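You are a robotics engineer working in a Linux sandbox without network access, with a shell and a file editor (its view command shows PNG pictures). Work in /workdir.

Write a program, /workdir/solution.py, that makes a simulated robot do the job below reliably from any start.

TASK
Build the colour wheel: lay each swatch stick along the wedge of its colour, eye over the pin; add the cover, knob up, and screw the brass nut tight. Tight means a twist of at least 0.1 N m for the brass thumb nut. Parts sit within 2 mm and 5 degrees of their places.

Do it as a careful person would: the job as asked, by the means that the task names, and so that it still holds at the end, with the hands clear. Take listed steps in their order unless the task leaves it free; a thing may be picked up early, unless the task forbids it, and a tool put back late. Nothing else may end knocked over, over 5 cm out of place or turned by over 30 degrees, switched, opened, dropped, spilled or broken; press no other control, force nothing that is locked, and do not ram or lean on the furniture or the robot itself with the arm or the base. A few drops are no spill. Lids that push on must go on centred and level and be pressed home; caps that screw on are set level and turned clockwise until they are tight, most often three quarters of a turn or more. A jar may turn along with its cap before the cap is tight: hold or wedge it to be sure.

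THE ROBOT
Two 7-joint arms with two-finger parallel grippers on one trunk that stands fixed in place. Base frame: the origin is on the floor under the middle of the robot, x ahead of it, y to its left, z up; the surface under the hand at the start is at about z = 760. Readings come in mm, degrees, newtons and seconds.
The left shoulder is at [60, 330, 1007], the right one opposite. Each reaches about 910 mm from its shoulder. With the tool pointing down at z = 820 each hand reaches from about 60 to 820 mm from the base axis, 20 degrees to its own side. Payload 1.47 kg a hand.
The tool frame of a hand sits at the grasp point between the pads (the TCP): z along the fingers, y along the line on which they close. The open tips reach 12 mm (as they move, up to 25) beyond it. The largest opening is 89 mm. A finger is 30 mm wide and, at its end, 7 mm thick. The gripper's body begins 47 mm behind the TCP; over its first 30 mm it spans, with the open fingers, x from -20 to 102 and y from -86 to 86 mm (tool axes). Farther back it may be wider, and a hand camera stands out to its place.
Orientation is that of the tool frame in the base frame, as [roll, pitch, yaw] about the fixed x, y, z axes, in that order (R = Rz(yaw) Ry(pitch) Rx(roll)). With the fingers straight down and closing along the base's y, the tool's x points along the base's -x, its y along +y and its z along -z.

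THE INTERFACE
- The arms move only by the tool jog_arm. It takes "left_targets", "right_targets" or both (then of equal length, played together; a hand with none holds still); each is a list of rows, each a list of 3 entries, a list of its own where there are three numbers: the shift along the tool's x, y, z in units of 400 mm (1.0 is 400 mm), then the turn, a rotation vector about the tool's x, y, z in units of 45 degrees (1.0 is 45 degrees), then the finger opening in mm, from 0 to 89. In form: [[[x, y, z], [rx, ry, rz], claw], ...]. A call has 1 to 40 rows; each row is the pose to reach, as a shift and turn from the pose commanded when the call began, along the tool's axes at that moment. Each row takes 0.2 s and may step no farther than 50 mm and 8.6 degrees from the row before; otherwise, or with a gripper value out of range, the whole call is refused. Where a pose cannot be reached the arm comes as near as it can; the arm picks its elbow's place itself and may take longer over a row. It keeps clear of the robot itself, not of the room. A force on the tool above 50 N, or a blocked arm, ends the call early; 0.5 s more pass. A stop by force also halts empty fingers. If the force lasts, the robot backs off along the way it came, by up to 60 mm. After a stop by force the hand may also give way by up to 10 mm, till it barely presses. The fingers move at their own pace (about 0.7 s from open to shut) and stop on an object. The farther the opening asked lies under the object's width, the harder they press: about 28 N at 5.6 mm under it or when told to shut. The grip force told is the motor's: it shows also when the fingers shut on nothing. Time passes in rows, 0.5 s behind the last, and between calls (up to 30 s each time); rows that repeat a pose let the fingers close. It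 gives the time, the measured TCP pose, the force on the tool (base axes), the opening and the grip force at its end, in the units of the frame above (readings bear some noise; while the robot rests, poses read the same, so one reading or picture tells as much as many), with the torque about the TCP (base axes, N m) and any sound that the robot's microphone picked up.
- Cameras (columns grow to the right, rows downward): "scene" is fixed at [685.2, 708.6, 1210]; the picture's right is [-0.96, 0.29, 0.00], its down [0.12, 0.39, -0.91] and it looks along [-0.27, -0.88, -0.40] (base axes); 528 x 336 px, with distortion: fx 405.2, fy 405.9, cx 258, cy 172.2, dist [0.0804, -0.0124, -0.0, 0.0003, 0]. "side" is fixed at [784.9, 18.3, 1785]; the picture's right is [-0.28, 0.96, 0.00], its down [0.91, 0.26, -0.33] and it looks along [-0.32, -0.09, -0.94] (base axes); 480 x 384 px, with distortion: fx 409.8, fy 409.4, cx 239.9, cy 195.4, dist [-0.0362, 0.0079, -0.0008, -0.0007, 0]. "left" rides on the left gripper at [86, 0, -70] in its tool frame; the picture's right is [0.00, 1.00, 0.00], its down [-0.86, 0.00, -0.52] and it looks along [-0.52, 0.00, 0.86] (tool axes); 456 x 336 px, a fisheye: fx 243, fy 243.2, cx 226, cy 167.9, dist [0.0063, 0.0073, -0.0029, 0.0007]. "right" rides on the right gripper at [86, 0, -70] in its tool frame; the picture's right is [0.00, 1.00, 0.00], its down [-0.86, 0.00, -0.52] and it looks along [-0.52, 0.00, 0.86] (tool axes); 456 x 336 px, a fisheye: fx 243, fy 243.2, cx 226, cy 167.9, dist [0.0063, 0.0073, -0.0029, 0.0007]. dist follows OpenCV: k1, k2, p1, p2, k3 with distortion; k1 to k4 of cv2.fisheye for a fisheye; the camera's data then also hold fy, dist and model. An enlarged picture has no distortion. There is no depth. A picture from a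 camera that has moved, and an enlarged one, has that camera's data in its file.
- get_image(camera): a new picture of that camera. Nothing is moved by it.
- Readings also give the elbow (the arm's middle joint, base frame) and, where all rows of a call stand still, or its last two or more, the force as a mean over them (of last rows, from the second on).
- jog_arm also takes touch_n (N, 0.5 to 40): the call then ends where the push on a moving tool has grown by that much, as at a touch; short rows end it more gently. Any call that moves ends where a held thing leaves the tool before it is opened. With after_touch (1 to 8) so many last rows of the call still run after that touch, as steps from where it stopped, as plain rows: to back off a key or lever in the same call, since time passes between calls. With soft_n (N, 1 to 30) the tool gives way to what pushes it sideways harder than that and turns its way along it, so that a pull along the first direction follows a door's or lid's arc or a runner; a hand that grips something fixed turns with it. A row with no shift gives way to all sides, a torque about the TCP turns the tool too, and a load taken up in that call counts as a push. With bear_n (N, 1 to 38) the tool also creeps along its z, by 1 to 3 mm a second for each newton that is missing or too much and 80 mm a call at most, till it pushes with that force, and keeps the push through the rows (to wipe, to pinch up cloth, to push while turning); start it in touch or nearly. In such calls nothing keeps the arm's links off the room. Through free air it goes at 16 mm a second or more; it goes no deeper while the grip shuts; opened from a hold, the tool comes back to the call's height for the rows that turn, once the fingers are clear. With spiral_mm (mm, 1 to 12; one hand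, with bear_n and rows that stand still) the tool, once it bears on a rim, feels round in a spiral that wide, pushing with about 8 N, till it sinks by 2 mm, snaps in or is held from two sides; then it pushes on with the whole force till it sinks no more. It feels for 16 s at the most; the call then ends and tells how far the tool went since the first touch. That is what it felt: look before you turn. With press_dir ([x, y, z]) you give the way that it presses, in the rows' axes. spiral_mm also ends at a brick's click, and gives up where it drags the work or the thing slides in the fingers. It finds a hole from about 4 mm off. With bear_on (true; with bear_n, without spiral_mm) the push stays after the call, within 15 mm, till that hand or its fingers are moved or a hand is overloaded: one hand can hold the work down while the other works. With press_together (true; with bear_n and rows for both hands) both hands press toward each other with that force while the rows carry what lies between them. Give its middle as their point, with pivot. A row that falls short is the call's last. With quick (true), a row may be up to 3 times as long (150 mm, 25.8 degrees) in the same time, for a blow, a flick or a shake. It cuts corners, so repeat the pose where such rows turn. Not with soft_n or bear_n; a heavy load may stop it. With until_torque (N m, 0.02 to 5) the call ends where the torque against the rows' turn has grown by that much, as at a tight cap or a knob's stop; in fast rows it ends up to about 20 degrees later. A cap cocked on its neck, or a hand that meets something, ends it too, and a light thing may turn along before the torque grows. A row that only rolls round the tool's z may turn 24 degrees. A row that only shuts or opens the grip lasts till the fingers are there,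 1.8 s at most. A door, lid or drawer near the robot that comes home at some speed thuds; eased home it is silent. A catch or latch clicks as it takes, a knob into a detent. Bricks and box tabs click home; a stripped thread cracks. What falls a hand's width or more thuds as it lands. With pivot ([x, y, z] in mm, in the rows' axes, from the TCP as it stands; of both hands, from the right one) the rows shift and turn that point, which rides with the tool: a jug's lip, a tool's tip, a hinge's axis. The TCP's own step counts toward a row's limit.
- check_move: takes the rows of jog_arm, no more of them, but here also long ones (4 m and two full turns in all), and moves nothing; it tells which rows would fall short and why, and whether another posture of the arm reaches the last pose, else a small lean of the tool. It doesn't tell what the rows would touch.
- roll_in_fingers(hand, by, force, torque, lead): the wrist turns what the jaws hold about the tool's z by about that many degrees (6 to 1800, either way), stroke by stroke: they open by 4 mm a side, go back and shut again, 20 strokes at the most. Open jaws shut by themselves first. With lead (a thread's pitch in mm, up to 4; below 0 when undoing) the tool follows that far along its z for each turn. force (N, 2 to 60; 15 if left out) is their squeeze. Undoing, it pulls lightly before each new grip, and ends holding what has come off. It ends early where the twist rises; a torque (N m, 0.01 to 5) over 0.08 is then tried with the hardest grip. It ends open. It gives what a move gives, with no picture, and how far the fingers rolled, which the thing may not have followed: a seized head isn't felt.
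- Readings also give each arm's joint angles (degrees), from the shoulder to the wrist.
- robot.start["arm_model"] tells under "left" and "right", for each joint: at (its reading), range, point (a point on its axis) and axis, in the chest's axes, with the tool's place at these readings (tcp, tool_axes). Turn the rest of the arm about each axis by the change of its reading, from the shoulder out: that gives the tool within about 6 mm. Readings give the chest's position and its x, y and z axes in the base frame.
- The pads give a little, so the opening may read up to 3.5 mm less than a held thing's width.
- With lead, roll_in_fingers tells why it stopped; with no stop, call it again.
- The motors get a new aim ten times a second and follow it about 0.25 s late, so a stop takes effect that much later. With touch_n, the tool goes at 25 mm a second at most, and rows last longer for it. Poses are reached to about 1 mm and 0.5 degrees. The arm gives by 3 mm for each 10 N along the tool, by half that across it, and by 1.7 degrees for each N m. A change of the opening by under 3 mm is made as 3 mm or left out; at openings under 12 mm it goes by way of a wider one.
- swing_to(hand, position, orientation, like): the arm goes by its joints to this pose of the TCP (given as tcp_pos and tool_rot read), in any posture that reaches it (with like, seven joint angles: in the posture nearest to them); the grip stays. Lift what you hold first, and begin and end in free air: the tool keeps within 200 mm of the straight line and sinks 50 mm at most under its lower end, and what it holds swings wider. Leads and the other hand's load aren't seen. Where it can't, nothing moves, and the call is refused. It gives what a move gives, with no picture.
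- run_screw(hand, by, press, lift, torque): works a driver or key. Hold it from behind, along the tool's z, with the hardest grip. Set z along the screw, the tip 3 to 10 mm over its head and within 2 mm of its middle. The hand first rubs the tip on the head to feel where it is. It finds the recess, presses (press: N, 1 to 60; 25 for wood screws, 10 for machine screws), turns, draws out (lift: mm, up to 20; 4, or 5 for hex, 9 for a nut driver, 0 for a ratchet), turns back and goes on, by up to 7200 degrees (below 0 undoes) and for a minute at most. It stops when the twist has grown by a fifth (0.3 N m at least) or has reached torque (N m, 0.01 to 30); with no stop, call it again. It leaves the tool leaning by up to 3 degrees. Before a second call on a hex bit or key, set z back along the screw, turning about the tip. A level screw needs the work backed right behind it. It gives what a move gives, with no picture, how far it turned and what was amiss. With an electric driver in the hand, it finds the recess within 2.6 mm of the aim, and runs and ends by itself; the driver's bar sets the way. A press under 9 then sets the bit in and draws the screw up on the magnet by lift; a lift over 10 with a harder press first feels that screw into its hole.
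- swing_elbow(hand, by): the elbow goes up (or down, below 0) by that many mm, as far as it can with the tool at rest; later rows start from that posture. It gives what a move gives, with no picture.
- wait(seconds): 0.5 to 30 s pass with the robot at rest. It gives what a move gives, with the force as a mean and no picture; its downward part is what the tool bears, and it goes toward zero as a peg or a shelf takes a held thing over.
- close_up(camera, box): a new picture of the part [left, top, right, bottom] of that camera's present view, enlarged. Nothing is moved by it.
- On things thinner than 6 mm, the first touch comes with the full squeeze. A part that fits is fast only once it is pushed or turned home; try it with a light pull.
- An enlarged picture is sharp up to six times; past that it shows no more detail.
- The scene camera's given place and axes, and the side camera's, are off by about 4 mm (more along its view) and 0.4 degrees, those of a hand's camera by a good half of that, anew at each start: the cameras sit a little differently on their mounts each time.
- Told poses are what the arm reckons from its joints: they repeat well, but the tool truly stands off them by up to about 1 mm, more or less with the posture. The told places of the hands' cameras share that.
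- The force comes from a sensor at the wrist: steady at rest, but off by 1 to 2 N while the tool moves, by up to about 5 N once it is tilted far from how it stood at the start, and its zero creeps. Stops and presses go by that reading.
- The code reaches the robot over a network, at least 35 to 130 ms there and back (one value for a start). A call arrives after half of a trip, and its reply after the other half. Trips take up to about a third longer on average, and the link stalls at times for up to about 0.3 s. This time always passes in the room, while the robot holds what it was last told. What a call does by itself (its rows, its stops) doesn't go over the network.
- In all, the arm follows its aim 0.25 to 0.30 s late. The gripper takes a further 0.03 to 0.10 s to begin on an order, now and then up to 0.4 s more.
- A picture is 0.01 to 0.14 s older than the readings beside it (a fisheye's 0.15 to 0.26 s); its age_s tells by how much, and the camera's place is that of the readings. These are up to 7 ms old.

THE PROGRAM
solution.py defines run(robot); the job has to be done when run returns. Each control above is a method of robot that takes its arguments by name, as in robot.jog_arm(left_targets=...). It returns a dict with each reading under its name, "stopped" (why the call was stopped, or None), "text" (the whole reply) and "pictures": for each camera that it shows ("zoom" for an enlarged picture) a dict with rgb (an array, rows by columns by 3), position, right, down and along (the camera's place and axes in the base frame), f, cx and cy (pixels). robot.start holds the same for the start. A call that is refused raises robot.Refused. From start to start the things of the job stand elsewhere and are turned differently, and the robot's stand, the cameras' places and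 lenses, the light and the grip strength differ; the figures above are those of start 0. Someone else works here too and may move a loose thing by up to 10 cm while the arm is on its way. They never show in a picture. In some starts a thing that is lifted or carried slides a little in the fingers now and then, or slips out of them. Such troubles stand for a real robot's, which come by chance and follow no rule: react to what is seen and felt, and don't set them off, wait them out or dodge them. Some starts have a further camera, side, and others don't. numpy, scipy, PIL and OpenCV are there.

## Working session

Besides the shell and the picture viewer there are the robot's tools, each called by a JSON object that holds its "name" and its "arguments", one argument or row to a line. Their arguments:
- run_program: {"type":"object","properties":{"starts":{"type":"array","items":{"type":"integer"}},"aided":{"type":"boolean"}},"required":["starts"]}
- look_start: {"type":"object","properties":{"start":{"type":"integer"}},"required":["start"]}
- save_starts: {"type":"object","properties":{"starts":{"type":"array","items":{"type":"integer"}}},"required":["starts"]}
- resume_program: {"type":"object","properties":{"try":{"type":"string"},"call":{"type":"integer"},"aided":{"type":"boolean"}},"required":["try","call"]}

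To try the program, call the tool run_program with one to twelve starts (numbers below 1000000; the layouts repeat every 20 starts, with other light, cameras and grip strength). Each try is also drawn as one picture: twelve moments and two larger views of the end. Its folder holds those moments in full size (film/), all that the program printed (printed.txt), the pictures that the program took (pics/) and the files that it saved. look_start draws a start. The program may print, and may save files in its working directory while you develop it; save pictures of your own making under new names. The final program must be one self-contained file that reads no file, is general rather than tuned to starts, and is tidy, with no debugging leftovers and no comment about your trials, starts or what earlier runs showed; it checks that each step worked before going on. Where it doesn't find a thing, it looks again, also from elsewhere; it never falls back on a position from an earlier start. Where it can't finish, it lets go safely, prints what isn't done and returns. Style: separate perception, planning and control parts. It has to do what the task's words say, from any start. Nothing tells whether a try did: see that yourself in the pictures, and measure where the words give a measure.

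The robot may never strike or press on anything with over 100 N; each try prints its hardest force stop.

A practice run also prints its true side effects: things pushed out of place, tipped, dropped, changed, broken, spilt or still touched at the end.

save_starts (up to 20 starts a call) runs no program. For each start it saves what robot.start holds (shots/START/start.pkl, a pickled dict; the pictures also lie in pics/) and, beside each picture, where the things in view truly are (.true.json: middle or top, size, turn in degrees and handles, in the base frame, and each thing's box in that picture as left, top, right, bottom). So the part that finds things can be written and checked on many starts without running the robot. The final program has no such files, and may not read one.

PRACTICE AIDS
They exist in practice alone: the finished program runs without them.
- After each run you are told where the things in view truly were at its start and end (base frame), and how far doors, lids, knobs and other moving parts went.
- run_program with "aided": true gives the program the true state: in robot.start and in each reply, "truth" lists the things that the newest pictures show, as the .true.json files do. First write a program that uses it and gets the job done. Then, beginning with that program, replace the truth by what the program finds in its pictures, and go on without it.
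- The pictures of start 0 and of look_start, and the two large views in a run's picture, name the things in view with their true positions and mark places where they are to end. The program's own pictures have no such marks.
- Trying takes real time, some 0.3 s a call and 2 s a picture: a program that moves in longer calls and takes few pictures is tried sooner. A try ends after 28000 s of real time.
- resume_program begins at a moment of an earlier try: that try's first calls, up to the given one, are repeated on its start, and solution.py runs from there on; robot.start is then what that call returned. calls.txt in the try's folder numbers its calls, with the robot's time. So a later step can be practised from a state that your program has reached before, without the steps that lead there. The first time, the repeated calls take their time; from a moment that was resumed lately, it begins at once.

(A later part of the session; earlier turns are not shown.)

```bash
cd /workdir && cat src/c_perception.py
```

```text
# ======================================================================================
# Perception
# ======================================================================================

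class View:
    """An undistorted picture of a hand camera, placed by the tool's pose and the mount."""

    def __init__(self, picture, tool, mount, opening):
        self.image = picture["rgb"].astype(np.float32)
        self.focal = picture["f"]
        self.centre = np.array([picture["cx"], picture["cy"]])
        self.tool, self.opening = tool, opening
        self.pose = tool @ mount

    @property
    def eye(self):
        return self.pose[:3, 3]

    def project(self, points):
        local = apply(inverse(self.pose), points)
        return self.centre + self.focal * local[..., :2] / np.maximum(local[..., 2:], 1e-3)

    def rays(self, pixels):
        flat = (np.asarray(pixels, float) - self.centre) / self.focal
        return np.concatenate([flat, np.ones_like(flat[..., :1])], axis=-1) @ self.pose[:3, :3].T

    def on_level(self, pixels, height):
        rays = self.rays(pixels)
        return self.eye + rays * (height - self.eye[2]) / rays[..., 2:]

    def scale(self, points):
        """Pixels per mm at these points."""
        return self.focal / np.maximum((points - self.eye) @ self.pose[:3, 2], 1.0)

    def is_close(self, point):
        """Whether a thing at this point shows large enough to tell its height from its size."""
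        return self.scale(point) > 1.4

    def sample(self, pixels):
        grid = np.asarray(pixels, np.float32)
        flat = grid.reshape(len(grid), -1, 2)
        values = cv2.remap(self.image, flat, None, cv2.INTER_LINEAR, borderMode=cv2.BORDER_REPLICATE)
        return values.reshape(*grid.shape[:-1], 3)

    def frames(self, points):
        pixels = self.project(points)
        size = np.array(self.image.shape[1::-1])
        return np.all((pixels > 3) & (pixels < size - 4), axis=-1)

    def shows(self, points):
        """Which points lie in the picture and are not hidden by the hand."""
        local = apply(inverse(self.tool), points)
        toward = apply(inverse(self.tool), self.eye) - local
        toward[np.abs(toward) < 1e-9] = 1e-9
        tip, inner = fingertip_reach(self.opening), self.opening / 2
        boxes = [((-40, -90, -90), (25, 90, -45))]
        for sign in (1, -1):
            boxes += [((-16, sign * (inner + 0.3), -60), (16, sign * (inner + 8.5), tip + 1)),
                      ((-16, sign * (inner + 4), -60), (16, sign * (inner + 24), tip - 17))]
        clear = self.frames(points)
        for corner, opposite in boxes:
            first, second = (corner - local) / toward, (opposite - local) / toward
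            enter = np.maximum(np.minimum(first, second).max(axis=-1), 0)
            clear &= enter >= np.minimum(np.maximum(first, second).min(axis=-1), 1)
        return clear


@dataclass
class Fit:
    pose: np.ndarray
    support: float
    error: float
    count: int


def match_edges(view, edges, reach):
    """Looks across each edge for the colour step that belongs to it.

    Gives the plane through the camera in which each found edge lies, and its strength.
    """
    pixels = view.project(edges.points)
    along = unit(view.project(edges.points + 0.1 * edges.tangents) - pixels)
    across = np.c_[along[:, 1], -along[:, 0]]
    scale = np.median(view.scale(edges.points))
    span = max(reach * scale, 1.5)
    pitch = max(0.5, span / 24)
    offsets = pitch * np.arange(-np.ceil(span / pitch) - 6, np.ceil(span / pitch) + 7)
    sideways = np.linspace(-1, 1, 5) * max(1.0, 0.5 * scale)
    grid = (pixels[:, None, None] + offsets[None, :, None, None] * across[:, None, None]
            + sideways[None, None, :, None] * along[:, None, None])
    profile = view.sample(grid).mean(axis=2)
    slope = ndimage.gaussian_filter1d(profile, 1.8, axis=1, order=1) / 0.5
    known = np.any(edges.steps != 0, axis=1)[:, None]
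    response = np.where(known, np.einsum("nsc,nc->ns", slope, edges.steps), np.linalg.norm(slope, axis=2))
    peak = (response >= np.roll(response, 1, 1)) & (response > np.roll(response, -1, 1))
    merit = np.sqrt(np.clip(response, 0, 40)) * np.exp(-0.7 * (offsets / span) ** 2)
    merit = np.where(peak & (np.abs(offsets) <= span), merit, 0)
    rows, best = np.arange(len(pixels)), np.clip(merit.argmax(axis=1), 1, len(offsets) - 2)
    before, top, after = (response[rows, best + k] for k in (-1, 0, 1))
    fraction = np.clip(0.5 * (before - after) / np.minimum(before - 2 * top + after, -1e-6), -1, 1)
    found = pixels + (offsets[best] + pitch * fraction)[:, None] * across
    planes = unit(np.cross(view.rays(found), view.rays(found + along)))
    return planes, np.where(merit[rows, best] > 0, top, 0)


def fit_part(model, views, guess, freedom, reaches=(4, 2, 1, 0.6), masked=True):
    """Refines a part's pose on its edges; freedom is how far each of the six axes may be off."""
    pose, stiffness = guess.copy(), np.diag(1.0 / np.square(freedom))
    for reach in reaches:
        points, planes, eyes, strengths, grains = [], [], [], [], []
        for view in views:
            edges = model(apply(inverse(pose), view.eye))
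            world = apply(pose, edges.points)
            edges = edges.only(view.shows(world) if masked else view.frames(world))
            if len(edges.points) < 8:
                continue
            found, strength = match_edges(view, edges.placed(pose), reach)
            points.append(edges.points)
            planes.append(found)
            strengths.append(strength)
            eyes.append(found @ view.eye)
            grains.append(np.maximum(0.25, 0.8 / view.scale(apply(pose, edges.points))))
        if not points:
            return Fit(guess, 0.0, np.inf, 0)
        points, planes = np.vstack(points), np.vstack(planes)
        eyes, strengths, grains = map(np.concatenate, (eyes, strengths, grains))
        trust = np.clip((strengths - 1.5) / 5.0, 0, 1)
        for width in np.geomspace(reach, reach / 5, 5):
            misses = np.sum(planes * apply(pose, points), axis=1) - eyes
            normals = planes @ pose[:3, :3]
            slopes = np.c_[normals, np.radians(np.cross(points, normals))]
            weights = trust / (1 + (misses / np.maximum(width, grains)) ** 2) ** 2 / (2 * grains) ** 2
            normal = slopes.T @ (weights[:, None] * slopes) + stiffness
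            pull = slopes.T @ (weights * misses) + stiffness @ untwist(inverse(guess) @ pose)
            pose = pose @ twist(-np.linalg.solve(normal, pull))
    misses = np.sum(planes * apply(pose, points), axis=1) - eyes
    hits = trust * np.exp(-0.5 * (misses / grains) ** 2)
    return Fit(pose, hits.mean(), np.sqrt(np.sum(hits * misses ** 2) / max(hits.sum(), 1e-6)), len(hits))


def best_fit(model, views, guesses, freedom, reaches=(4, 2, 1, 0.6), masked=True):
    """The best supported fit; of many guesses, only those that begin well are followed up."""
    if len(guesses) > 9:
        trials = [fit_part(model, views, guess, freedom, reaches[:2], masked) for guess in guesses]
        guesses = [trial.pose for trial in sorted(trials, key=lambda trial: -trial.support)[:4]]
        reaches = reaches[1:]
    fits = [fit_part(model, views, guess, freedom, reaches, masked) for guess in guesses]
    return max(fits, key=lambda fit: fit.support)


def calibrate_mount(picture, opening):
    """Where the camera truly sits on the hand, from a picture of the fingers."""
    view, edges = View(picture, np.eye(4), CAMERA_MOUNT, opening), finger_edges(opening)
    guesses = [shift(*(CAMERA_MOUNT[:3, :3] @ (across, down, 0)))
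               for across in (-3, 0, 3) for down in (-3, 0, 3)]
    fit = best_fit(lambda eye: edges, [view], guesses, [3, 3, 3, 0.01, 0.01, 0.01],
                   reaches=(3, 2, 1, 0.6), masked=False)
    return inverse(fit.pose) @ CAMERA_MOUNT, fit.support


class Plan:
    """A view redrawn as seen from straight above at one level; rows run along x, columns along y."""

    def __init__(self, view, height, grain=1.0):
        width, rows = view.image.shape[1::-1]
        corners = view.on_level([(0, 0), (width, 0), (0, rows), (width, rows)], height)[:, :2]
        low = np.maximum(corners.min(axis=0), view.eye[:2] - 420)
        high = np.minimum(corners.max(axis=0), view.eye[:2] + 420)
        xs, ys = (np.arange(a, max(b, a + 100), grain) for a, b in zip(low, high))
        self.points = np.stack(np.broadcast_arrays(xs[:, None], ys[None], height), axis=-1)
        self.grain, self.height = grain, height
        self.image = view.sample(view.project(self.points))
        coarse = view.shows(self.points[::4, ::4]).astype(np.uint8)
        self.seen = cv2.erode(np.kron(coarse, np.ones((4, 4), np.uint8))[:len(xs), :len(ys)], np.ones((7, 7)))
        along_x, along_y = (ndimage.gaussian_filter(self.image, (1, 1, 0), order=order)
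                            for order in ((1, 0, 0), (0, 1, 0)))
        xx, yy, xy = (np.sum(a * b, axis=2) for a, b in ((along_x,) * 2, (along_y,) * 2, (along_x, along_y)))
        self.grain_field = np.dstack([xx - yy, 2 * xy]) * (self.seen / (xx + yy + 16))[..., None]

    def likeness(self, edges):
        """How well the picture's edges run like the given ones, for each place of their origin."""
        half = int(np.abs(edges.points[:, :2]).max() / self.grain) + 3
        kernel = np.zeros((2 * half + 1, 2 * half + 1, 2), np.float32)
        cells = np.round(edges.points[:, :2] / self.grain).astype(int) + half
        twice = 2 * np.arctan2(edges.tangents[:, 0], -edges.tangents[:, 1])
        np.add.at(kernel, (cells[:, 0], cells[:, 1]), np.c_[np.cos(twice), np.sin(twice)] / len(cells))
        padded = cv2.copyMakeBorder(self.grain_field.astype(np.float32), *[half] * 4, cv2.BORDER_CONSTANT)
        return cv2.matchTemplate(padded, kernel, cv2.TM_CCORR)

    def search(self, edges, yaws, count, spacing, least):
        """The best places and turns for a flat outline."""
        best, best_yaw = np.full(self.seen.shape, -1.0), np.zeros(self.seen.shape)
        for yaw in yaws:
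            score = self.likeness(edges.placed(turn("z", yaw)))
            best_yaw[score > best] = yaw
            best = np.maximum(best, score)
        return [(best[cell], flat_pose(self.points[cell], best_yaw[cell]))
                for cell in self.peaks(best, count, spacing, least)]

    def peaks(self, score, count, spacing, least):
        top = (score == ndimage.maximum_filter(score, int(2 * spacing / self.grain) + 1)) & (score > least)
        return sorted(zip(*np.nonzero(top)), key=lambda cell: -score[cell])[:count]


def head_colour(view, stick):
    """Colour of the dullest part of a stick's head, with its shaft taken for ivory; None if hidden."""
    head = apply(stick, [(u, v, 2) for u in np.arange(49.0, 68.0, 2.0) for v in (-3, 0, 3)])
    shaft = apply(stick, [(u, v, 2) for u in np.arange(20.0, 43.0, 2.0) for v in (-1, 1)])
    head, shaft = head[view.shows(head)], shaft[view.shows(shaft)]
    if len(head) < 15 or len(shaft) < 8:
        return None
    colours = view.sample(view.project(head))
    dullest = colours[np.argsort(colours.sum(axis=1))[:len(colours) // 2]]
    return np.median(dullest, axis=0) * IVORY / np.median(view.sample(view.project(shaft)), axis=0)


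def fit_wheel(view, guess):
    """The wheel's pose near a guess, its turn read from the colours; None if it is not there."""
    rough = fit_part(wheel_edges, [view], guess, (6, 6, 1, 0.01, 0.01, 5), reaches=(8, 5, 3))
    spots = [radius * direction(side) for radius in (40, 46, 52) for side in (-10.5, 10.5)]
    seen = {}
    for index, angle in enumerate(WEDGE_ANGLE.values()):
        points = apply(rough.pose @ turn("z", angle), spots)
        points = points[view.shows(points)]
        if len(points) >= 2:
            seen[index] = np.median(view.sample(view.project(points)), axis=0)
    if len(seen) < 3:
        return None
    palette, found = np.array(list(COLOURS.values()), float), np.array(list(seen.values()))
    likeness = [unit((found - found.mean()).ravel()) @ unit((known - known.mean()).ravel())
                for known in (palette[(np.array(list(seen)) + steps) % 12] for steps in range(12))]
    turned = rough.pose @ turn("z", 30 * np.argmax(likeness))
    freedom = (3, 3, 3, 0.5, 0.5, 2) if view.is_close(guess[:3, 3]) else (3, 3, 0.01, 0.01, 0.01, 2)
    fit = fit_part(wheel_edges, [view], turned, freedom, reaches=(2, 1, 0.6, 0.6))
    sure = max(likeness) > (0.3 if np.argmax(likeness) == 0 else 0.6)
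    return fit if sure and fit.support > 0.45 and fit.count > 50 else None


def find_wheel(view):
    places = Plan(view, TABLE_Z + PLATE_HEIGHT).search(WHEEL_EDGES, range(0, 30, 3), 2, 30, 0.3)
    fits = [fit for fit in (fit_wheel(view, pose) for _, pose in places) if fit]
    return max(fits, key=lambda fit: fit.support * fit.count, default=None)


def sight_line(view, point):
    """The step along the view's line of sight through a point that rises by 1 mm."""
    return (point - view.eye) / (point[2] - view.eye[2])


def lying_guesses(view, stick, heights, tips):
    """Poses that look like a stick's pose in a view, at other heights and tipped toward either end."""
    middle = apply(stick, STICK.middle)
    return [shift(*((height - middle[2]) * sight_line(view, middle)))
            @ turned_about(levelled_stick(stick), STICK.middle, turn("y", tip)) for height in heights for tip in tips]


def fit_stick(views, guess, fallen=False):
    """A loose stick's pose near a guess from the first view; None if it is not there.

    A fallen stick may lie at any height and tipped toward either end.
    """
    middle = apply(guess, STICK.middle)
    close = views[0].is_close(middle)
    if not close:
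        guesses = [shift(*(rise * sight_line(views[0], middle))) @ guess for rise in (0, -13)]
        fit = best_fit(stick_edges, views, guesses, (5, 5, 0.01, 0.01, 0.01, 5), reaches=(3, 2, 1))
    elif fallen:
        guesses = lying_guesses(views[0], guess, (762, 770, 778, 786, 794), (0, -14, 14, -28, 28))
        fit = best_fit(stick_edges, views, guesses, (5, 5, 5, 0.5, 7, 5), reaches=(4, 2.5, 1.5, 1, 0.6, 0.6))
        if len(views) > 1:
            guesses = [fit.pose @ turn("x", roll) for roll in (-30, -12, 12, 30)]
            rolled = best_fit(stick_edges, views, guesses, (4, 4, 4, 6, 6, 4), reaches=(2.5, 1.5, 1, 0.6, 0.6))
            if rolled.support > fit.support + 0.04:
                fit = replace(rolled, pose=unrolled(rolled.pose))
    else:
        guesses = [guess @ shift(along) for along in (0, -3, 3)]
        fit = best_fit(stick_edges, views, guesses, (5, 5, 4, 0.5, 2, 5), reaches=(4, 2, 1, 0.6, 0.6))
    found = fit.support > (0.55 if close else 0.67) and fit.count > 70 * len(views)
    return fit if found and is_ivory(views[0], fit.pose) else None


def levelled_stick(stick):
    return flat_pose(apply(stick, STICK.middle), heading(stick[:3, 0])) @ shift(*-np.array(STICK.middle))


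def unrolled(stick):
< truncated lines 289-293 >
...le or a board."""
    ends = apply(stick, [(0, 0, -2), (66, 0, -2)])[:, 2]
    for level in (TABLE_Z, BOARD_Z):
        if np.abs(ends - level).max() < 1.7:
            return shift(z=level - ends.mean()) @ levelled_stick(stick)
    return stick


def is_ivory(view, stick):
    shaft = apply(stick, [(u, 0, 2) for u in np.arange(10.0, 42.0, 2.0)])
    red, green, blue = np.median(view.sample(view.project(shaft)), axis=0)
    return 0.66 * red < blue < 1.05 * red and 0.8 * red < green < 1.15 * red


def find_sticks(view, known=()):
    """The sticks in a view, but for the known ones."""
    close = view.is_close(view.on_level(view.centre, RAIL_Z))
    outline = STICK_EDGES.placed(shift(-33))
    found = []
    for _, pose in Plan(view, RAIL_Z + 2).search(outline, range(0, 360, 4), 30, 6, 0.5 if close else 0.58):
        for guess in (pose @ shift(-33), pose @ turn("z", 180) @ shift(-33))[:1 + close]:
            taken = [*known, *(fit.pose for fit in found if fit.support > 0.75)]
            if not any(same_stick(guess, other) for other in taken):
                fit = fit_stick([view], guess, fallen=True)
                if fit and not any(same_stick(fit.pose, other) for other in taken):
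                    found.append(fit)
    return found


def locate_stick(views, guess, seats):
    """A loose stick's pose from close views from several sides, when it is known only roughly."""
    fits = [fit_stick(views, guess, fallen=True)]
    if not fits[0] or fits[0].support < 0.75:
        fits += [fit_stick(views, seen.pose, fallen=True) for seen in find_sticks(views[0], seats)
                 if np.linalg.norm(apply(seen.pose, STICK.middle) - apply(guess, STICK.middle)) < 25]
    loose = [fit for fit in fits if fit and not any(is_at_seat(fit.pose, seat) for seat in seats)]
    return max(loose, key=lambda fit: fit.support, default=None)


def fit_edgewise_stick(views, guess):
    """Pose of a stick on its edge near a guess from the first view; None if it is not there."""
    guesses = [pose @ turn("x", 90) for pose in lying_guesses(views[0], guess, (766, 776, 787), (0, -12, 12))]
    fit = best_fit(edgewise_stick_edges, views, guesses, (6, 5, 5, 8, 5, 7), reaches=(4, 2, 1, 0.6, 0.6))
    shaft, head, before, beyond = (
        np.median(views[0].sample(views[0].project(apply(fit.pose, patch(lengths, [side], 0)))), axis=0)
        for lengths, side in ((range(10, 42, 2), 4), (range(49, 66), 7), (range(-16, -9), 4), (range(77, 84), 4)))
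    ends = min(np.linalg.norm(head - beyond), np.linalg.norm(shaft - before) + np.linalg.norm(shaft - head))
    return fit if fit.support > 0.62 and fit.count > 100 * len(views) and shaft[2] > 0.66 * shaft[0] and ends > 25 else None


def find_edgewise_sticks(view, known):
    """What may be sticks on their edges in a close view, but for the known sticks."""
    outline = Edges.join([line_edge([(-36, y, 0), (36, y, 0)], 1.0) for y in (-2, 2)]
                         + [line_edge([(12.5, -2, 0), (12.5, 2, 0)], 0.25)])
    places = Plan(view, RAIL_Z + 2).search(outline, range(0, 360, 3), 12, 8, 0.5)
    guesses = [pose @ way @ shift(-33) for _, pose in places for way in (np.eye(4), turn("z", 180))]
    fits = [fit_edgewise_stick([view], guess) for guess in guesses
            if not any(same_stick(guess, other) for other in known)]
    return [fit for fit in fits if fit]


def distinct_sticks(fits):
    """One fit for each stick among these; first those seen most often and best."""
    def weight(fit):
        return fit.support + 0.3 * sum(other.support for other in fits if same_stick(fit.pose, other.pose))

    ranked = sorted(fits, key=weight, reverse=True)
    return [fit for k, fit in enumerate(ranked) if not any(same_stick(fit.pose, other.pose) for other in ranked[:k])]


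def same_stick(first, second):
    first, second = levelled_stick(first), levelled_stick(second)
    along, across, _ = apply(inverse(second) @ first, STICK.middle) - STICK.middle
    return abs(along) < 45 and abs(across) < 9 and abs(first[:3, 0] @ second[:3, 0]) > 0.96


def name_sticks(shades, names):
    """Gives each stick one of the colour names, from the head colours seen of it.

    Glare only adds white light, so each stick is judged by its dullest sighting. Gives, for
    each name used, the stick's index and how much worse the next best naming of it would be.
    """
    glares = np.linspace(0, 1, 21) ** 2
    palette = (np.array([COLOURS[name] for name in names]) / 255) ** 2.2
    looks = 255 * (palette[:, None] + glares[None, :, None]) ** (1 / 2.2)
    dullest = np.array([min(seen, key=np.sum) for seen in shades])
    misfit = np.linalg.norm(dullest[:, None, None] - looks[None], axis=3) + 70 * np.sqrt(glares)
    cost = misfit.min(axis=2)
    pairs = linear_sum_assignment(cost)
    named = {}
    for stick, name in zip(*pairs):
        barred = cost.copy()
        barred[stick, name] = 1e3
        named[names[name]] = stick, barred[linear_sum_assignment(barred)].sum() - cost[pairs].sum()
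    return named


def misnamed(views, wheel, colours):
    """Those of the wedges of these colours whose sticks have clearly been mixed up."""
    shades = {colour: [head_colour(view, seat_of(wheel, colour)) for view in views] for colour in colours}
    shades = {colour: seen for colour, seen in shades.items() if all(shade is not None for shade in seen)}
    named = name_sticks(list(shades.values()), list(COLOURS)) if shades else {}
    wrong = {list(shades)[index] for name, (index, margin) in named.items()
             if name != list(shades)[index] and margin > 60}
    return wrong if len(wrong) > 1 else set()


def is_at_seat(stick, seat):
    """Whether a stick's pose is flat along its wedge, with the eye round the pin."""
    marks = np.array([(0, 0, 0), (40, 0, 0)])
    eye, neck = apply(inverse(seat) @ stick, marks) - marks
    return np.hypot(*eye[:2]) < 1.5 and abs(neck[1]) < 1.5 and max(eye[2], neck[2]) < 3.5


def is_seated(view, wheel, colour, covered=False):
    seat = seat_of(wheel, colour)
    guesses = [seat, seat @ shift(3), seat @ shift(-3)]
    if covered:
        model, freedom = covered_stick_edges, (2, 2, 0.1, 0.1, 0.1, 1)
    else:
        model, freedom = stick_edges, (2, 2, 2, 0.5, 2, 3)
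        guesses += [seat @ shift(z=7) @ turn("y", 9), seat @ shift(z=6)]
    fits = [fit_part(model, [view], guess, freedom, reaches=(1.5, 1, 0.6, 0.6)) for guess in guesses]
    fit = max(fits, key=lambda fit: fit.support + 0.03 * is_at_seat(fit.pose, seat))
    return fit.support > 0.45 and is_at_seat(fit.pose, seat)


NUT_ON_RIM = Edges.join([line_edge([(x, -11, 0), (x, 11, 0)], 1.0) for x in (-6.3, 6.3)]
                        + [line_edge([(-4, y, 0), (4, y, 0)], 2.0) for y in range(-8, 9, 2)])


def round_candidates(view, kind):
    """Places in a view that may be the middle of the cover or the nut, each with a score."""
    if kind is COVER:
        places = []
        for height in (BOARD_Z + COVER_DISC, BOARD_Z + 26):
            plan = Plan(view, height)
            score = plan.likeness(Edges.join([arc_edge(radius, 0, 72) for radius in (31.7, 30.7)]))
            places += [(score[cell], plan.points[cell] + [0, 0, 2.5]) for cell in plan.peaks(score, 3, 10, 0.4)]
        return places
    plan = Plan(view, BOARD_Z + NUT_HEIGHT - 2)
    level = np.log(plan.image + 8)
    hole = ndimage.gaussian_filter(level[..., 0], 2)
    face = ndimage.gaussian_filter(level[..., 0], 6)
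    yellow = ndimage.gaussian_filter(level[..., 1] - level[..., 2], 6) > 0.2
    flat = plan.likeness(Edges.join([arc_edge(12, 0, 36), arc_edge(3.6, 0, 24)])) + np.clip(face - hole, -0.5, 0.4)
    on_rim = np.max([plan.likeness(NUT_ON_RIM.placed(turn("z", yaw))) for yaw in range(0, 180, 10)], axis=0)
    score = np.maximum(flat, on_rim) * yellow
    return [(score[cell], plan.points[cell] - [0, 0, 6.5]) for cell in plan.peaks(score, 8, 10, 0.45)]


def fit_round(views, kind, middle):
    """Pose of the cover or the nut near a place in the first view, however it is tipped; None if not there."""
    tips = (14, 32) if kind is COVER else (27, 58)
    postures = [np.eye(4)] + [turn("z", way) @ turn("y", tip) for tip in tips for way in range(0, 360, 30)]
    sight = sight_line(views[0], middle)
    guesses = [shift(*(middle + rise * sight)) @ posture @ shift(*-np.array(kind.middle))
               for rise in (0, -7, 10) for posture in postures]
    fit = best_fit(kind.edges, views, guesses, (6, 6, 5, 12, 12, 0.01), reaches=(5, 3, 2, 1, 0.6, 0.6))
    facing = fit.pose @ NUT_FLIP if tilt_of(fit.pose) > 90 else fit.pose
    if kind is NUT:
        upright = facing @ NUT_FLIP if shows_underside(views[0], facing) else facing
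        fit = fit_part(kind.edges, views, upright, (2, 2, 2, 4, 4, 0.01), reaches=(1, 0.6))
    if fit.support > 0.55 and tilt_of(facing) < 75 and looks_like(views[0], kind, facing):
        return fit
    return fit_nut_on_rim(views, middle) if kind is NUT else None


def fit_nut_on_rim(views, middle):
    """Pose of a nut that stands on its rim near a place in the first view; None if it is not there."""
    levels = (TABLE_Z, BOARD_Z, TABLE_Z + PLATE_HEIGHT + STICK_THICKNESS)
    sight = sight_line(views[0], middle)
    guesses = [flat_pose(middle + (level + NUT_RADIUS - middle[2]) * sight, way) @ turn("y", 90)
               @ shift(0, across, along - NUT_HEIGHT / 2)
               for level in levels for way in range(0, 180, 20) for across, along in ((0, 0), (0, -5), (0, 5))]
    fit = best_fit(nut_edges, views, guesses, (0.3, 6, 6, 12, 1, 0.01), reaches=(4, 2, 1, 0.6, 0.6))
    return fit if fit.support > 0.45 and looks_like(views[0], NUT, fit.pose) else None


def recentred(view, kind, middle):
    """The place near a guess that looks most like the cover or the nut in a close view."""
    places = [(score, place) for score, place in round_candidates(view, kind)
              if np.linalg.norm(np.cross(place - middle, unit(middle - view.eye))) < 18]
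    place = max(places, key=lambda found: found[0], default=(0, middle))[1]
    return view.on_level(view.project(place), middle[2])


def shows_underside(view, nut):
    """Whether the upper face of a nut at this pose has the wide mouth of its underside."""
    radii = np.arange(2.6, 5.6, 0.05)
    spokes = radii[:, None] * direction(np.arange(0.0, 360.0, 7.5))[:, None] + [0, 0, NUT_HEIGHT]
    colours = view.sample(view.project(apply(nut, spokes)))
    steps = np.linalg.norm(ndimage.gaussian_filter1d(colours, 2, axis=1, order=1), axis=2)
    edges = (steps == ndimage.maximum_filter1d(steps, 7, axis=1)) & (steps > 0.3 * steps.max(axis=1, keepdims=True))
    mouth = np.median(np.where(edges, radii, 0).max(axis=1).reshape(2, -1).mean(axis=0))
    return shows_face(apply(inverse(nut), view.eye), NUT_HEIGHT, 35) and 2 * mouth > NUT_TOP_BORE + NUT_BOTTOM_BORE


def looks_like(view, kind, pose):
    """Whether the thing at this pose has the dark bore of its kind, or the nut's brass rim."""
    def colours(edges):
        return view.sample(view.project(apply(pose, edges.points)))

    top, eye = 2 * kind.middle[2], apply(inverse(pose), view.eye)
    if shows_face(eye, top, 35):
        bore, face = (np.median(colours(arc_edge(radius, top, 16)), axis=0) for radius in (2.0, 8.0))
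        return bore.sum() < 0.8 * face.sum() and (face[2] < 0.85 * face[0] if kind is NUT else face[2] > 0.6 * face[0])
    rim = colours(arc_edge(NUT_RADIUS, NUT_HEIGHT / 2, 40, span=heading(eye) + np.array([-45, 45])))
    return kind is NUT and np.median(rim[:, 2] / (rim[:, 0] + 1)) < 0.7 and rim[:, 1].std() > 0.08 * rim[:, 1].mean()


def post_height(wheel, part):
    """How far above the plate a round part sits level on the post; None if it does not."""
    place = inverse(wheel) @ part
    return place[2, 3] if np.hypot(*place[:2, 3]) < 2.5 and tilt_of(place) < 8 else None


def height_on_post(view, wheel, kind):
    """The height at which a view shows the cover or the nut level on the post; None if it does not."""
    heights = (4, 7, 10) if kind is COVER else (23, 26, 29, 32)
    guesses = [wheel @ shift(z=height) for height in heights]
    fit = best_fit(kind.edges, [view], guesses, (1, 1, 3, 3, 3, 0.01), reaches=(2, 1, 0.6, 0.6))
    if fit.support < 0.45:
        return None
    if kind is NUT:
        face, cover = (np.median(view.sample(view.project(apply(pose, edges.points))), axis=0) for pose, edges in
                       ((fit.pose, arc_edge(8, NUT_HEIGHT, 24)), (wheel, arc_edge(27, 11, 24))))
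        if face[2] / face[0] > 0.88 * cover[2] / cover[0]:
            return None
    return post_height(wheel, fit.pose)


def fit_held(view, kind, held):
    """Pose of the part in the fingers, which may have slid or swung since it lay at held."""
    tip = fingertip_reach(view.opening) - 4
    guesses = [view.tool @ shift(along, 0, tip + down) @ turn("y", swing) @ shift(z=-tip) @ held
               for along, down in ((0, 0), (3, 0), (-3, 0), (6, 0), (-6, 0), (0, 3))
               for swing in (0, -7, 7, -15, 15, -25)]
    fits = [fit_part(kind.edges, [view], guess, (3, 2, 3, 2, 6, 3 if kind is STICK else 0.01),
                     reaches=(2, 1, 0.6, 0.6)) for guess in guesses]
    fit = max(fits, key=lambda fit: fit.support - 0.004 * sum(gap(fit.pose, guesses[0])))
    return fit if fit.support > 0.45 and fit.count > 25 else None


class TableMap:
    """Where the table top is bare, from wide views."""
    ORIGIN, GRAIN, SHAPE = np.array([340.0, -800.0]), 2.0, (330, 720)

    def __init__(self, views):
        self.cells = self.ORIGIN + self.GRAIN * np.dstack(np.indices(self.SHAPE))
        self.bare = np.zeros(self.SHAPE, bool)
        for view in views:
            bare = np.ones(self.SHAPE, bool)
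            colours = view.image.reshape(-1, 3)
            warm = (colours[:, 2] < 0.6 * colours[:, 0]) & (colours[:, 0] > 60)
            if not warm.any():
                continue
            wood = np.median(unit(colours[warm] + 4), axis=0)
            for height in (TABLE_Z, BOARD_Z):
                points = np.dstack([self.cells, np.full(self.SHAPE, height)])
                tints = unit(cv2.blur(view.sample(view.project(points)), (2, 2)) + 4)
                bare &= view.shows(points) & (np.linalg.norm(tints - wood, axis=2) < 0.11)
            self.bare |= bare
        self.bare = ndimage.median_filter(self.bare, 3)

    def room(self, vacated=()):
        """A function that tells how far points lie inside the bare table, once the given discs are empty."""
        bare = self.bare.copy()
        for centre, radius in vacated:
            bare |= np.linalg.norm(self.cells - centre[:2], axis=2) < radius
        distance = (ndimage.distance_transform_edt(bare) - ndimage.distance_transform_edt(~bare)) * self.GRAIN

        def room_at(points):
            cells = np.round((np.asarray(points)[..., :2] - self.ORIGIN) / self.GRAIN).astype(int)
            cells = np.clip(cells, 0, np.array(self.SHAPE) - 1)
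            return distance[cells[..., 0], cells[..., 1]]
        return room_at
```

```bash
cd /workdir && cat src/d_planning.py
```

```text
# ======================================================================================
# Planning
# ======================================================================================

SIDES = ("right", "left")
CARRY_Z = 827.0


@dataclass
class Pick:
    """A way to take a part that lies at a pose.

    The grasp is the tool's pose in the part's frame. The fingers go down open till they reach
    it or touch something; they may stop short of it by the margin.
    """
    side: str
    part: np.ndarray
    grasp: np.ndarray
    opening: float
    margin: float
    cost: float

    @property
    def tool(self):
        return self.part @ self.grasp


@dataclass
class Drag:
    """A way to slide a part by a level step, with the shut fingertips on its top at the tool pose."""
    side: str
    tool: np.ndarray
    step: np.ndarray
    cost: float
    opening: float = 0.0


# ---- Reach ---------------------------------------------------------------------------

def outward(side, point):
    return heading(np.asarray(point)[:3] - SHOULDERS[side])


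def nearest_side(point):
    return min(SIDES, key=lambda side: np.linalg.norm((SHOULDERS[side] - point[:3])[:2]))


def sideways(point):
    """The level direction across the nearer arm's way to a point."""
    return direction(outward(nearest_side(point), point) + 90)


def roll_of(side, tool):
    """How far the hand's camera is turned from pointing away from the shoulder."""
    wrist = apply(tool, (0, 0, -247))
    return wrap(heading(tool[:3, 1]) + 90 - outward(side, wrist))


def lean_of(tool):
    """How far the fingertips are swung toward the camera's side, from -240 to 120."""
    return wrap(np.degrees(np.arctan2(tool[2, 0], -tool[2, 2])) + 60) - 60


def slack_of(side, tool):
    """How far the arm is from being fully stretched."""
    wrist = apply(tool, (0, 0, -247)) - SHOULDERS[side]
    along = wrist @ tool[:3, 2]
    return 645 - np.hypot(along, np.linalg.norm(wrist - along * tool[:3, 2]) - 76)


def in_reach(side, tool, roll=105, slack=8):
    return (abs(roll_of(side, tool)) <= roll
            and min(slack_of(side, tool), slack_of(side, shift(z=55) @ tool)) >= slack)


# ---- Poses and paths in free air -----------------------------------------------------

def finger_corners(tool, opening):
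    tip = fingertip_reach(opening)
    return apply(tool, [(x, y, tip) for x in (-15, 15) for y in (-opening / 2 - 7.5, opening / 2 + 7.5)])


def raised_to(tool, height):
    """The tool pose lifted, where needed, till its fingertips are at this height."""
    return shift(z=max(0.0, height - finger_corners(tool, 28)[:, 2].min())) @ tool


def viewing_pose(side, point, height, lean=20.0, offset=(0, 0, 0)):
    """Tool pose with the camera over a point and off by an offset, or as near as the arm reaches."""
    yaw = outward(side, point)
    for back in range(0, 400, 10):
        tool = tool_pose((0, 0, 0), yaw, min(lean + back / 4, max(lean, 32)))
        eye = np.asarray(point) + offset + [0, 0, height] - back * direction(yaw)
        tool[:3, 3] = eye - tool[:3, :3] @ CAMERA_MOUNT[:3, 3]
        if slack_of(side, tool) > 12:
            break
    return tool


def survey_pose(x, y, height=1180.0):
    tool = tool_pose((0, 0, 0), 0, 15)
    return shift(*((x, y, height) - tool[:3, :3] @ CAMERA_MOUNT[:3, 3])) @ tool


def parking_pose(side):
    position = (440, 560 if side == "left" else -580, 1020)
    return tool_pose(position, outward(side, position), 0)


def path_through(poses, pace, swing):
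    """Poses in even steps of at most pace mm and swing degrees, from the first on through the rest."""
    path = []
    for start, end in zip(poses, poses[1:]):
        step = untwist(inverse(start) @ end)
        count = int(max(1, np.ceil(np.linalg.norm(step[:3]) / pace), np.ceil(np.linalg.norm(step[3:]) / swing)))
        path += [start @ twist(step * k / count) for k in range(1, count + 1)]
    return path


def route(side, start, target, height):
    """Waypoints up to a safe height, across without winding up the wrist, and down to the target."""
    first, last = raised_to(start, height), raised_to(target, height)
    if abs(roll_of(side, last) - roll_of(side, first)) < 130:
        return [first, last, target]
    middle = (first[:3, 3] + last[:3, 3]) / 2
    return [first, raised_to(tool_pose(middle, outward(side, middle), 15), height), last, target]


# ---- Grasps --------------------------------------------------------------------------

def pinch(tip, yaw, lean, width):
    """Tool pose with the middle of its fingertips at a point, once they are shut on this width."""
    return tool_pose(tip, yaw, lean) @ shift(z=-fingertip_reach(width))


def round_grasp(height, yaw, lean, width):
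    """Grasp of an upright round thing with the fingers' low corner at this height.

    A leaning hand takes it nearer to that corner, so as to cover more of it.
    """
    corner = flat_pose((0, 0, height), yaw) @ turn("y", -lean) @ shift(min(9.0, 0.4 * lean))
    rise = (15 - min(9.0, 0.4 * lean)) * np.sin(np.radians(lean))
    return pinch(corner[:3, 3] + [0, 0, rise], yaw, lean, width)


def crowding(tool, opening, obstacles):
    """How deep the open fingers would sink into the obstacles, which are points on their tops."""
    x, y, z = apply(inverse(tool), obstacles).T
    beside, depth = np.abs(y) - opening / 2, fingertip_reach(opening) - z
    by_tips = depth[(np.abs(x) < 16) & (beside < 8.5)]
    by_knuckles = depth[(np.abs(x) < 17) & (beside < 25)] - 17
    return max(by_tips.max(initial=-99), by_knuckles.max(initial=-99))


def with_tries(picks, tried):
    """The picks, the best first; those like tool poses tried before count as worse."""
    for pick in picks:
        pick.cost += sum(160 for tool in tried if np.all(np.less(gap(tool, pick.tool), (10, 12))))
    return sorted(picks, key=lambda pick: pick.cost)


# ---- Sticks --------------------------------------------------------------------------

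def lies_on_rails(stick):
    return tilt_of(stick) < 3 and abs(apply(stick, STICK.middle)[2] - RAIL_Z - 2) < 2


def pad_contact(grasp):
    """How wide a stick is between the pads, and how much of its edge they press below its middle.

    Pads that press only above the middle of the edge flick the stick away.
    """
    lengths = np.arange(-5.0, 72.0)
    widths = 2 * np.interp(lengths, *np.transpose(EYE_SIDE + SHAFT_SIDE + HEAD_SIDE))
    across, _, depth = apply(inverse(grasp), patch(lengths, [0], 0)).T
    below = fingertip_reach(STICK.width) - PAD_INSET - depth
    width = widths[(np.abs(across) < 17) & (below > -3)].max(initial=0)
    pressed = (np.abs(across) < 14.5) & (widths > width - 0.8)
    return width, np.clip(below[pressed], 0, 2).sum()


def rail_grasps(stick, obstacles):
    """Grasps of the head of a stick on the rails, each as tool pose, opening, margin and cost."""
    for depth, lean, cost in ((2.0, 15, 0), (1.5, 22, 45)):
        tool = stick @ pinch((55.5, 0, -depth), 180, lean, STICK.width)
        if lies_on_rails(stick) and crowding(tool, STICK.opening, obstacles) < 0.5:
            yield tool, STICK.opening, 2.0, cost


def fallen_grasps(stick, obstacles, boards):
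    """Grasps of a stick that lies anyhow, each as tool pose, opening, margin and cost.

    The fingers go as deep as they need and can. They stop short of other things, but feel for
    the table or a board.
    """
    spots = (-12, 0, 12, 20, 28, 48, 54, 60, 66)
    for spot, facing, lean in itertools.product(spots, (180, 0), range(-5, 31, 5)):
        deep = pinch(apply(stick, (spot, 0, -4.5)), heading(stick[:3, 0]) + facing, lean, STICK.width)
        width, options = pad_contact(inverse(stick) @ deep)[0], []
        for play, clearance, cost in ((13, 1.5, 0), (6, 1.5, 15), (6, 0.3, 40)):
            opening = width + play
            by_table = (TABLE_Z - finger_corners(deep, opening)[:, 2].min()) / -deep[2, 2]
            by_ground = max(by_table, crowding(deep, opening, boards))
            by_things = crowding(deep, opening, obstacles) + clearance
            tool = deep @ shift(z=-max(0.0, by_ground, by_things))
            pressed = pad_contact(inverse(stick) @ tool)[1]
            probe = 2.5 if by_ground > max(-1.0, by_things) else 0.0
            if pressed > 0.5:
                cost += 130 + abs(lean) + 100 / (pressed + 0.5)
                options.append((shift(z=-probe) @ tool, opening, probe + 2, cost))
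        if options:
            yield min(options, key=lambda option: option[-1])


def stick_picks(stick, obstacles, boards, tried):
    """The ways to take a stick, the best first."""
    def near(points):
        return points[np.all(np.abs(apply(inverse(stick), points) - STICK.middle) < (80, 45, 60), axis=1)]

    obstacles, picks = near(obstacles), []
    for grasps in (rail_grasps(stick, obstacles), fallen_grasps(stick, obstacles, near(boards))):
        picks += with_tries([Pick(side, stick, inverse(stick) @ tool, *details) for tool, *details in grasps
                             for side in SIDES if in_reach(side, tool, roll=145)], tried)
        if picks and picks[0].cost < 100:
            break
    return sorted(picks, key=lambda pick: pick.cost)


def top_first(picks):
    """The picks of several sticks in the order in which to clear them away."""
    return sorted(picks, key=lambda pick: pick.cost - 10 * pick.tool[2, 3] + abs(roll_of(pick.side, pick.tool)) / 4)


def suits_seat(grasp):
    """Whether a hand that holds a stick like this sees its eye and keeps clear of the wheel."""
    return (grasp[0, 0] < -0.7 and lean_of(grasp) > -6 and grasp[0, 3] > 25
            and crowding(seat_of(np.eye(4), "red") @ grasp, STICK.width, WHEEL_TOP) < -0.4)


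def laying_cost(pick, seat):
    tool = seat @ pick.grasp
    return pick.cost + abs(roll_of(pick.side, tool)) / 2 if in_reach(pick.side, tool, roll=100) else np.inf


def next_stick(wheel, picks, busy_side):
    """The colour to lay next and how to take it; None if no wedge of these sticks is within reach.

    The picks are listed by colour, and all suit the seat.
    """
    options = [(laying_cost(pick, seat_of(wheel, colour)) + 200 * (pick.side != busy_side), colour, pick)
               for colour in picks for pick in picks[colour]]
    cost, colour, pick = min(options, key=lambda option: option[0], default=(np.inf, None, None))
    return (colour, pick) if np.isfinite(cost) else None


def best_wheel_turn(wheel, picks):
    """The turn of the wheel that brings most wedges of these sticks within easy reach, if any."""
    def worth(angle):
        total = 0.0
        for colour in picks:
            seats = [seat_of(wheel @ turn("z", angle + error), colour) for error in (-5, 5)]
            cost = max(min((laying_cost(pick, seat) for pick in picks[colour]), default=np.inf) for seat in seats)
            total += 1 / (1 + cost / 300)
        return total

    worths = {angle: worth(angle) for angle in range(-170, 181, 10)}
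    angle = max(worths, key=lambda angle: worths[angle] * (1 - abs(angle) / 4000))
    return angle if worths[angle] > 0 else None


def can_lay(wheel, side, grasp, margin=0.0):
    """Whether this hand reaches a stick's seat once the wedge is turned toward it."""
    facing = flat_pose(wheel[:3, 3], outward(side, wheel[:3, 3]) + 180) @ shift(PIN_CIRCLE, 0, 2)
    return in_reach(side, facing @ grasp, slack=20 + margin)


# ---- The wheel -----------------------------------------------------------------------

def screwing_sides(wheel, slack=8):
    """The hands that can stand upright over the post, the nearer one first."""
    tool = tool_pose(apply(wheel, (0, 0, 50)), 0)
    return sorted((side for side in SIDES if slack_of(side, tool) >= slack), key=lambda side: -slack_of(side, tool))


def wheel_suits(wheel, picks, margin=0.0):
    """Whether the nut can be screwed here, and each stick that can be taken laid."""
    return bool(screwing_sides(wheel, 8 + margin)) and all(
        any(can_lay(wheel, pick.side, pick.grasp, margin) for pick in ways) for ways in picks.values() if ways)


def is_clear_of(wheel, stick):
    """Whether the wheel leaves the fingers room on both sides of a stick."""
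    distances = np.hypot(*apply(inverse(wheel) @ stick, [(0, 0, 0), STICK.middle, (72, 0, 0)])[:, :2].T)
    return distances.min() > HEADS_RADIUS + 5 and distances[1] > HEADS_RADIUS + 36


def free_wheel_place(wheel, room_at, suits):
    """The nearest place on the bare table that suits and that the wheel can be slid to, if any."""
    steps = patch(range(-180, 181, 5), range(-180, 181, 5), 0)
    paths = wheel[:3, 3] + steps[:, None] * np.linspace(0, 1, 12)[:, None]
    room = room_at(paths)
    steps = steps[(room.min(axis=1) >= WHEEL_RADIUS + 1) & (room[:, -1] >= WHEEL_RADIUS + 3)]
    costs = np.linalg.norm(steps, axis=1) - np.minimum(room_at(wheel[:3, 3] + steps), 90)
    return next((shift(*step) @ wheel for step in steps[np.argsort(costs)] if suits(shift(*step) @ wheel)), None)


def wheel_pick(wheel, target, lowest, width):
    """How to take the wheel by its post, with the fingers above the given height over its plate."""
    angle = wrap(heading(target[:3, 0]) - heading(wheel[:3, 0]))
    for lean in range(0, 41, 5):
        for side in sorted(SIDES, key=lambda side: side != nearest_side(wheel[:3, 3])):
            yaw = outward(side, wheel[:3, 3]) - angle / 2 - heading(wheel[:3, 0])
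            grasp = round_grasp(lowest, yaw, lean, width)
            if all(in_reach(side, pose @ grasp, slack=4) for pose in (wheel, target)):
                return Pick(side, wheel, grasp, width + 16, 3.0, lean)
    return None


# ---- The cover and the nut -----------------------------------------------------------

def round_picks(kind, part, obstacles, room_at, tried):
    """All ways to take the cover by its knob or the nut by its rim, the best first.

    Below the level of the boards, the fingers may meet one, unless the table is seen to be bare there.
    """
    obstacles = obstacles[np.linalg.norm(obstacles - apply(part, kind.middle), axis=1) < 80]
    on_table = lowest_point(kind, part) < BOARD_Z - 4 and not 6 < min(tilt_of(part), 180 - tilt_of(part)) < 80
    part = part @ turn("z", heading(part[2, :2]))
    poses = [part, part @ NUT_FLIP] if kind is NUT and tilt_of(part) > 45 else [part]
    picks = []
    for pose, yaw, lean in itertools.product(poses, range(0, 360, 10), range(0, 96 if kind is NUT else 56, 5)):
        posture = pose @ tool_pose((0, 0, 0), yaw, lean)
        if not -6 < lean_of(posture) < 56 or abs(posture[2, 1]) > 0.35:
            continue
        options = []
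        for cost, grip in round_grips(kind, lean):
            tool = pose @ turn("z", yaw) @ grip
            corners = finger_corners(tool, kind.opening)
            if corners[:, 2].min() > TABLE_Z + 1 and crowding(tool, kind.opening, obstacles) < -0.5:
                clear = corners[:, 2].min() > BOARD_Z + 0.5 or (on_table and has_room(corners, room_at))
                options.append((cost + (0 if clear else 100), tool))
                if clear:
                    break
        if options:
            cost, tool = min(options, key=lambda option: option[0])
            grasp = inverse(part) @ tool
            cost += max(lean_of(grasp), -3 * lean_of(grasp)) + abs(lean_of(tool)) / 4 + 40 * abs(tool[2, 1])
            picks += [Pick(side, part, grasp, kind.opening, 2.5, cost + abs(roll_of(side, tool)) / 8)
                      for side in SIDES if in_reach(side, tool, roll=130)]
    return with_tries(picks, tried)


@functools.lru_cache(maxsize=None)
def round_grips(kind, lean):
    """Grasps of the cover's knob or the nut's rim by a leaning hand, each with its cost, the best first.

    The pads touch the nut along two lines beside its axis; the more they miss of these, the worse.
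    """
    if kind is COVER:
        return [(0.0, round_grasp(COVER_DISC + 1.2, 0, lean, kind.width))]
    sine, cosine = np.sin(np.radians(lean)), np.cos(np.radians(lean))
    line, grips = np.arange(-6.0, 6.5), []
    for across, depth in itertools.product((0, 4, 8, 11), np.arange(4.5, -4.0, -1.0)):
        missed = np.sum((np.abs(line * sine - across) > 13.5) | (depth + line * cosine < 0.5 + 0.5 * sine))
        if missed <= 8:
            grip = pinch(kind.middle, 0, lean, kind.width) @ shift(across, 0, depth)
            grips.append((2 * missed + abs(across - 0.2 * min(lean, 90 - lean)) / 2 + 4.5 - depth, grip))
    return sorted(grips, key=lambda grip: grip[0])


def lowest_point(kind, part):
    tilt = np.radians(tilt_of(part))
    return apply(part, kind.middle)[2] - kind.middle[2] * abs(np.cos(tilt)) - kind.radius * np.sin(tilt)


def has_room(corners, room_at):
    """Whether the table is bare under both fingers."""
    shares = np.linspace(0, 1, 7)[:, None]
    return all(room_at(corners[k] + shares * (corners[k + 2] - corners[k])).min() >= 4 for k in (0, 1))


def post_target(pick, seat):
    """The pose on the seat to which the hand can bring a round part; None if it cannot."""
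    target = flat_pose(seat[:3, 3], outward(pick.side, seat[:3, 3]) - heading(pick.grasp[:3, 1]) - 90)
    reached = -1 < lean_of(pick.grasp) < 56 and in_reach(pick.side, shift(z=20) @ target @ pick.grasp)
    return target if reached else None


def upright_on(seat, part):
    """The part's pose on a seat's axis, reached with the least turning."""
    return seat @ turn("z", heading((inverse(seat) @ part)[:3, 0]))


# ---- Setting things aside ------------------------------------------------------------

def aside_pose(kind, pick, takers, wheel, room_at):
    """Tool pose that sets a part on the bare table, where one of the takers can take it from above.

    Where the hand cannot lean far enough to hold it level, it is left to tip over by itself.
    A nut that is upside down is stood on its rim, facing across the taker's way.
    """
    lean = lean_of(pick.grasp)
    new_lean, rolls = (-20, (85, -85)) if lean < -60 else (np.clip(lean, 0, 45), (0, 40, -40, 80, -80))
    grasp = turned_about(np.eye(4), kind.middle, make_pose(rotation=Rotation.from_rotvec(
        (new_lean - lean) * pick.grasp[:3, 1], degrees=True).as_matrix())) @ pick.grasp

    def clearance(points):
        by_wheel = np.linalg.norm(points - wheel[:3, 3], axis=-1) - HEADS_RADIUS - 10
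        return np.minimum(room_at(points), by_wheel) - kind.radius

    places = patch(range(400, 860, 15), range(-760, 600, 15), TABLE_Z - kind.underside)
    places = places[clearance(places) >= 22]
    costs = sum(np.linalg.norm(places - pose[:3, 3], axis=1) for pose in (pick.part, wheel))
    for place in places[np.argsort(costs - 10 * np.minimum(clearance(places), 45))]:
        for taker, roll in itertools.product(takers, rolls):
            yaw = outward(taker, place) + roll
            part = flat_pose(place, yaw + (180 if kind is STICK else -heading(grasp[:3, 1]) - 90))
            tool = part @ shift(-kind.middle[0]) @ grasp
            if (clearance(apply(part, patch((-kind.middle[0], kind.middle[0]), [0], 0))).min() >= 22
                    and in_reach(taker, pinch(place - 24 * direction(yaw), yaw, 0, kind.width), slack=25)
                    and in_reach(pick.side, tool, roll=115, slack=20)):
                return tool
    return None


def drag_steps(stick, obstacles, room_at, failed):
    """The level steps that best take a stick into the open without running it into anything.

    A stick slides most easily along its length. Steps like those that have failed count as worse.
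    """
    body = apply(stick, STICK_TOP)
    walls = cKDTree(obstacles[obstacles[:, 2] > body[:, 2].min() - 2, :2])

    def cost(step):
        bumps = [np.sum(walls.query((body + share * step)[:, :2])[0] < 3.5) for share in (0, 0.1, 0.3, 0.6, 1)]
        middle = apply(stick, STICK.middle) + step
        stretch = max(0.0, 60 - slack_of(nearest_side(middle), tool_pose(middle, 0)))
        effort = np.linalg.norm(step) / 5 + abs(np.cross(step, stick[:3, 0])[2]) / 4
        repeats = sum(unit(step) @ unit(other) > 0.7 for other in failed)
        return (2 * (max(bumps) - bumps[0]) + bumps[-1] + stretch / 3 + effort + 150 * repeats
                - 4 * np.minimum(room_at(body + step), 30).mean())

    return sorted((length * way for length in (35, 60) for way in direction(np.arange(0, 360, 30))), key=cost)[:4]


def stick_drag(stick, obstacles, room_at, failed, tried):
    """The best way to slide a stick into the open under the shut fingertips; None if there is none."""
    obstacles = obstacles[np.linalg.norm(obstacles - apply(stick, STICK.middle), axis=1) < 160]
    body, drags = apply(stick, STICK_TOP), []
    for rank, step in enumerate(drag_steps(stick, obstacles, room_at, failed)):
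        for spot, yaw, (lean, edge) in itertools.product((0, 20, 38, 57), range(0, 360, 90), ((0, 0), (25, 15))):
            tool = pinch(apply(stick, (spot, 0, 0)), heading(stick[:3, 0]) + yaw, lean, 0) @ shift(edge)
            tool = tool @ shift(z=-crowding(tool, 0, body))
            path = [shift(*(share * step)) @ tool for share in np.linspace(0, 1, 5)]
            if all(crowding(pose, 0, obstacles) < -1.5 for pose in path):
                cost = 20 * rank + abs(spot - 38) + lean / 2
                drags += [Drag(side, tool, step, cost + abs(roll_of(side, tool)) / 8)
                          for side in SIDES if all(in_reach(side, pose) for pose in path)]
    return next(iter(with_tries(drags, tried)), None)
```

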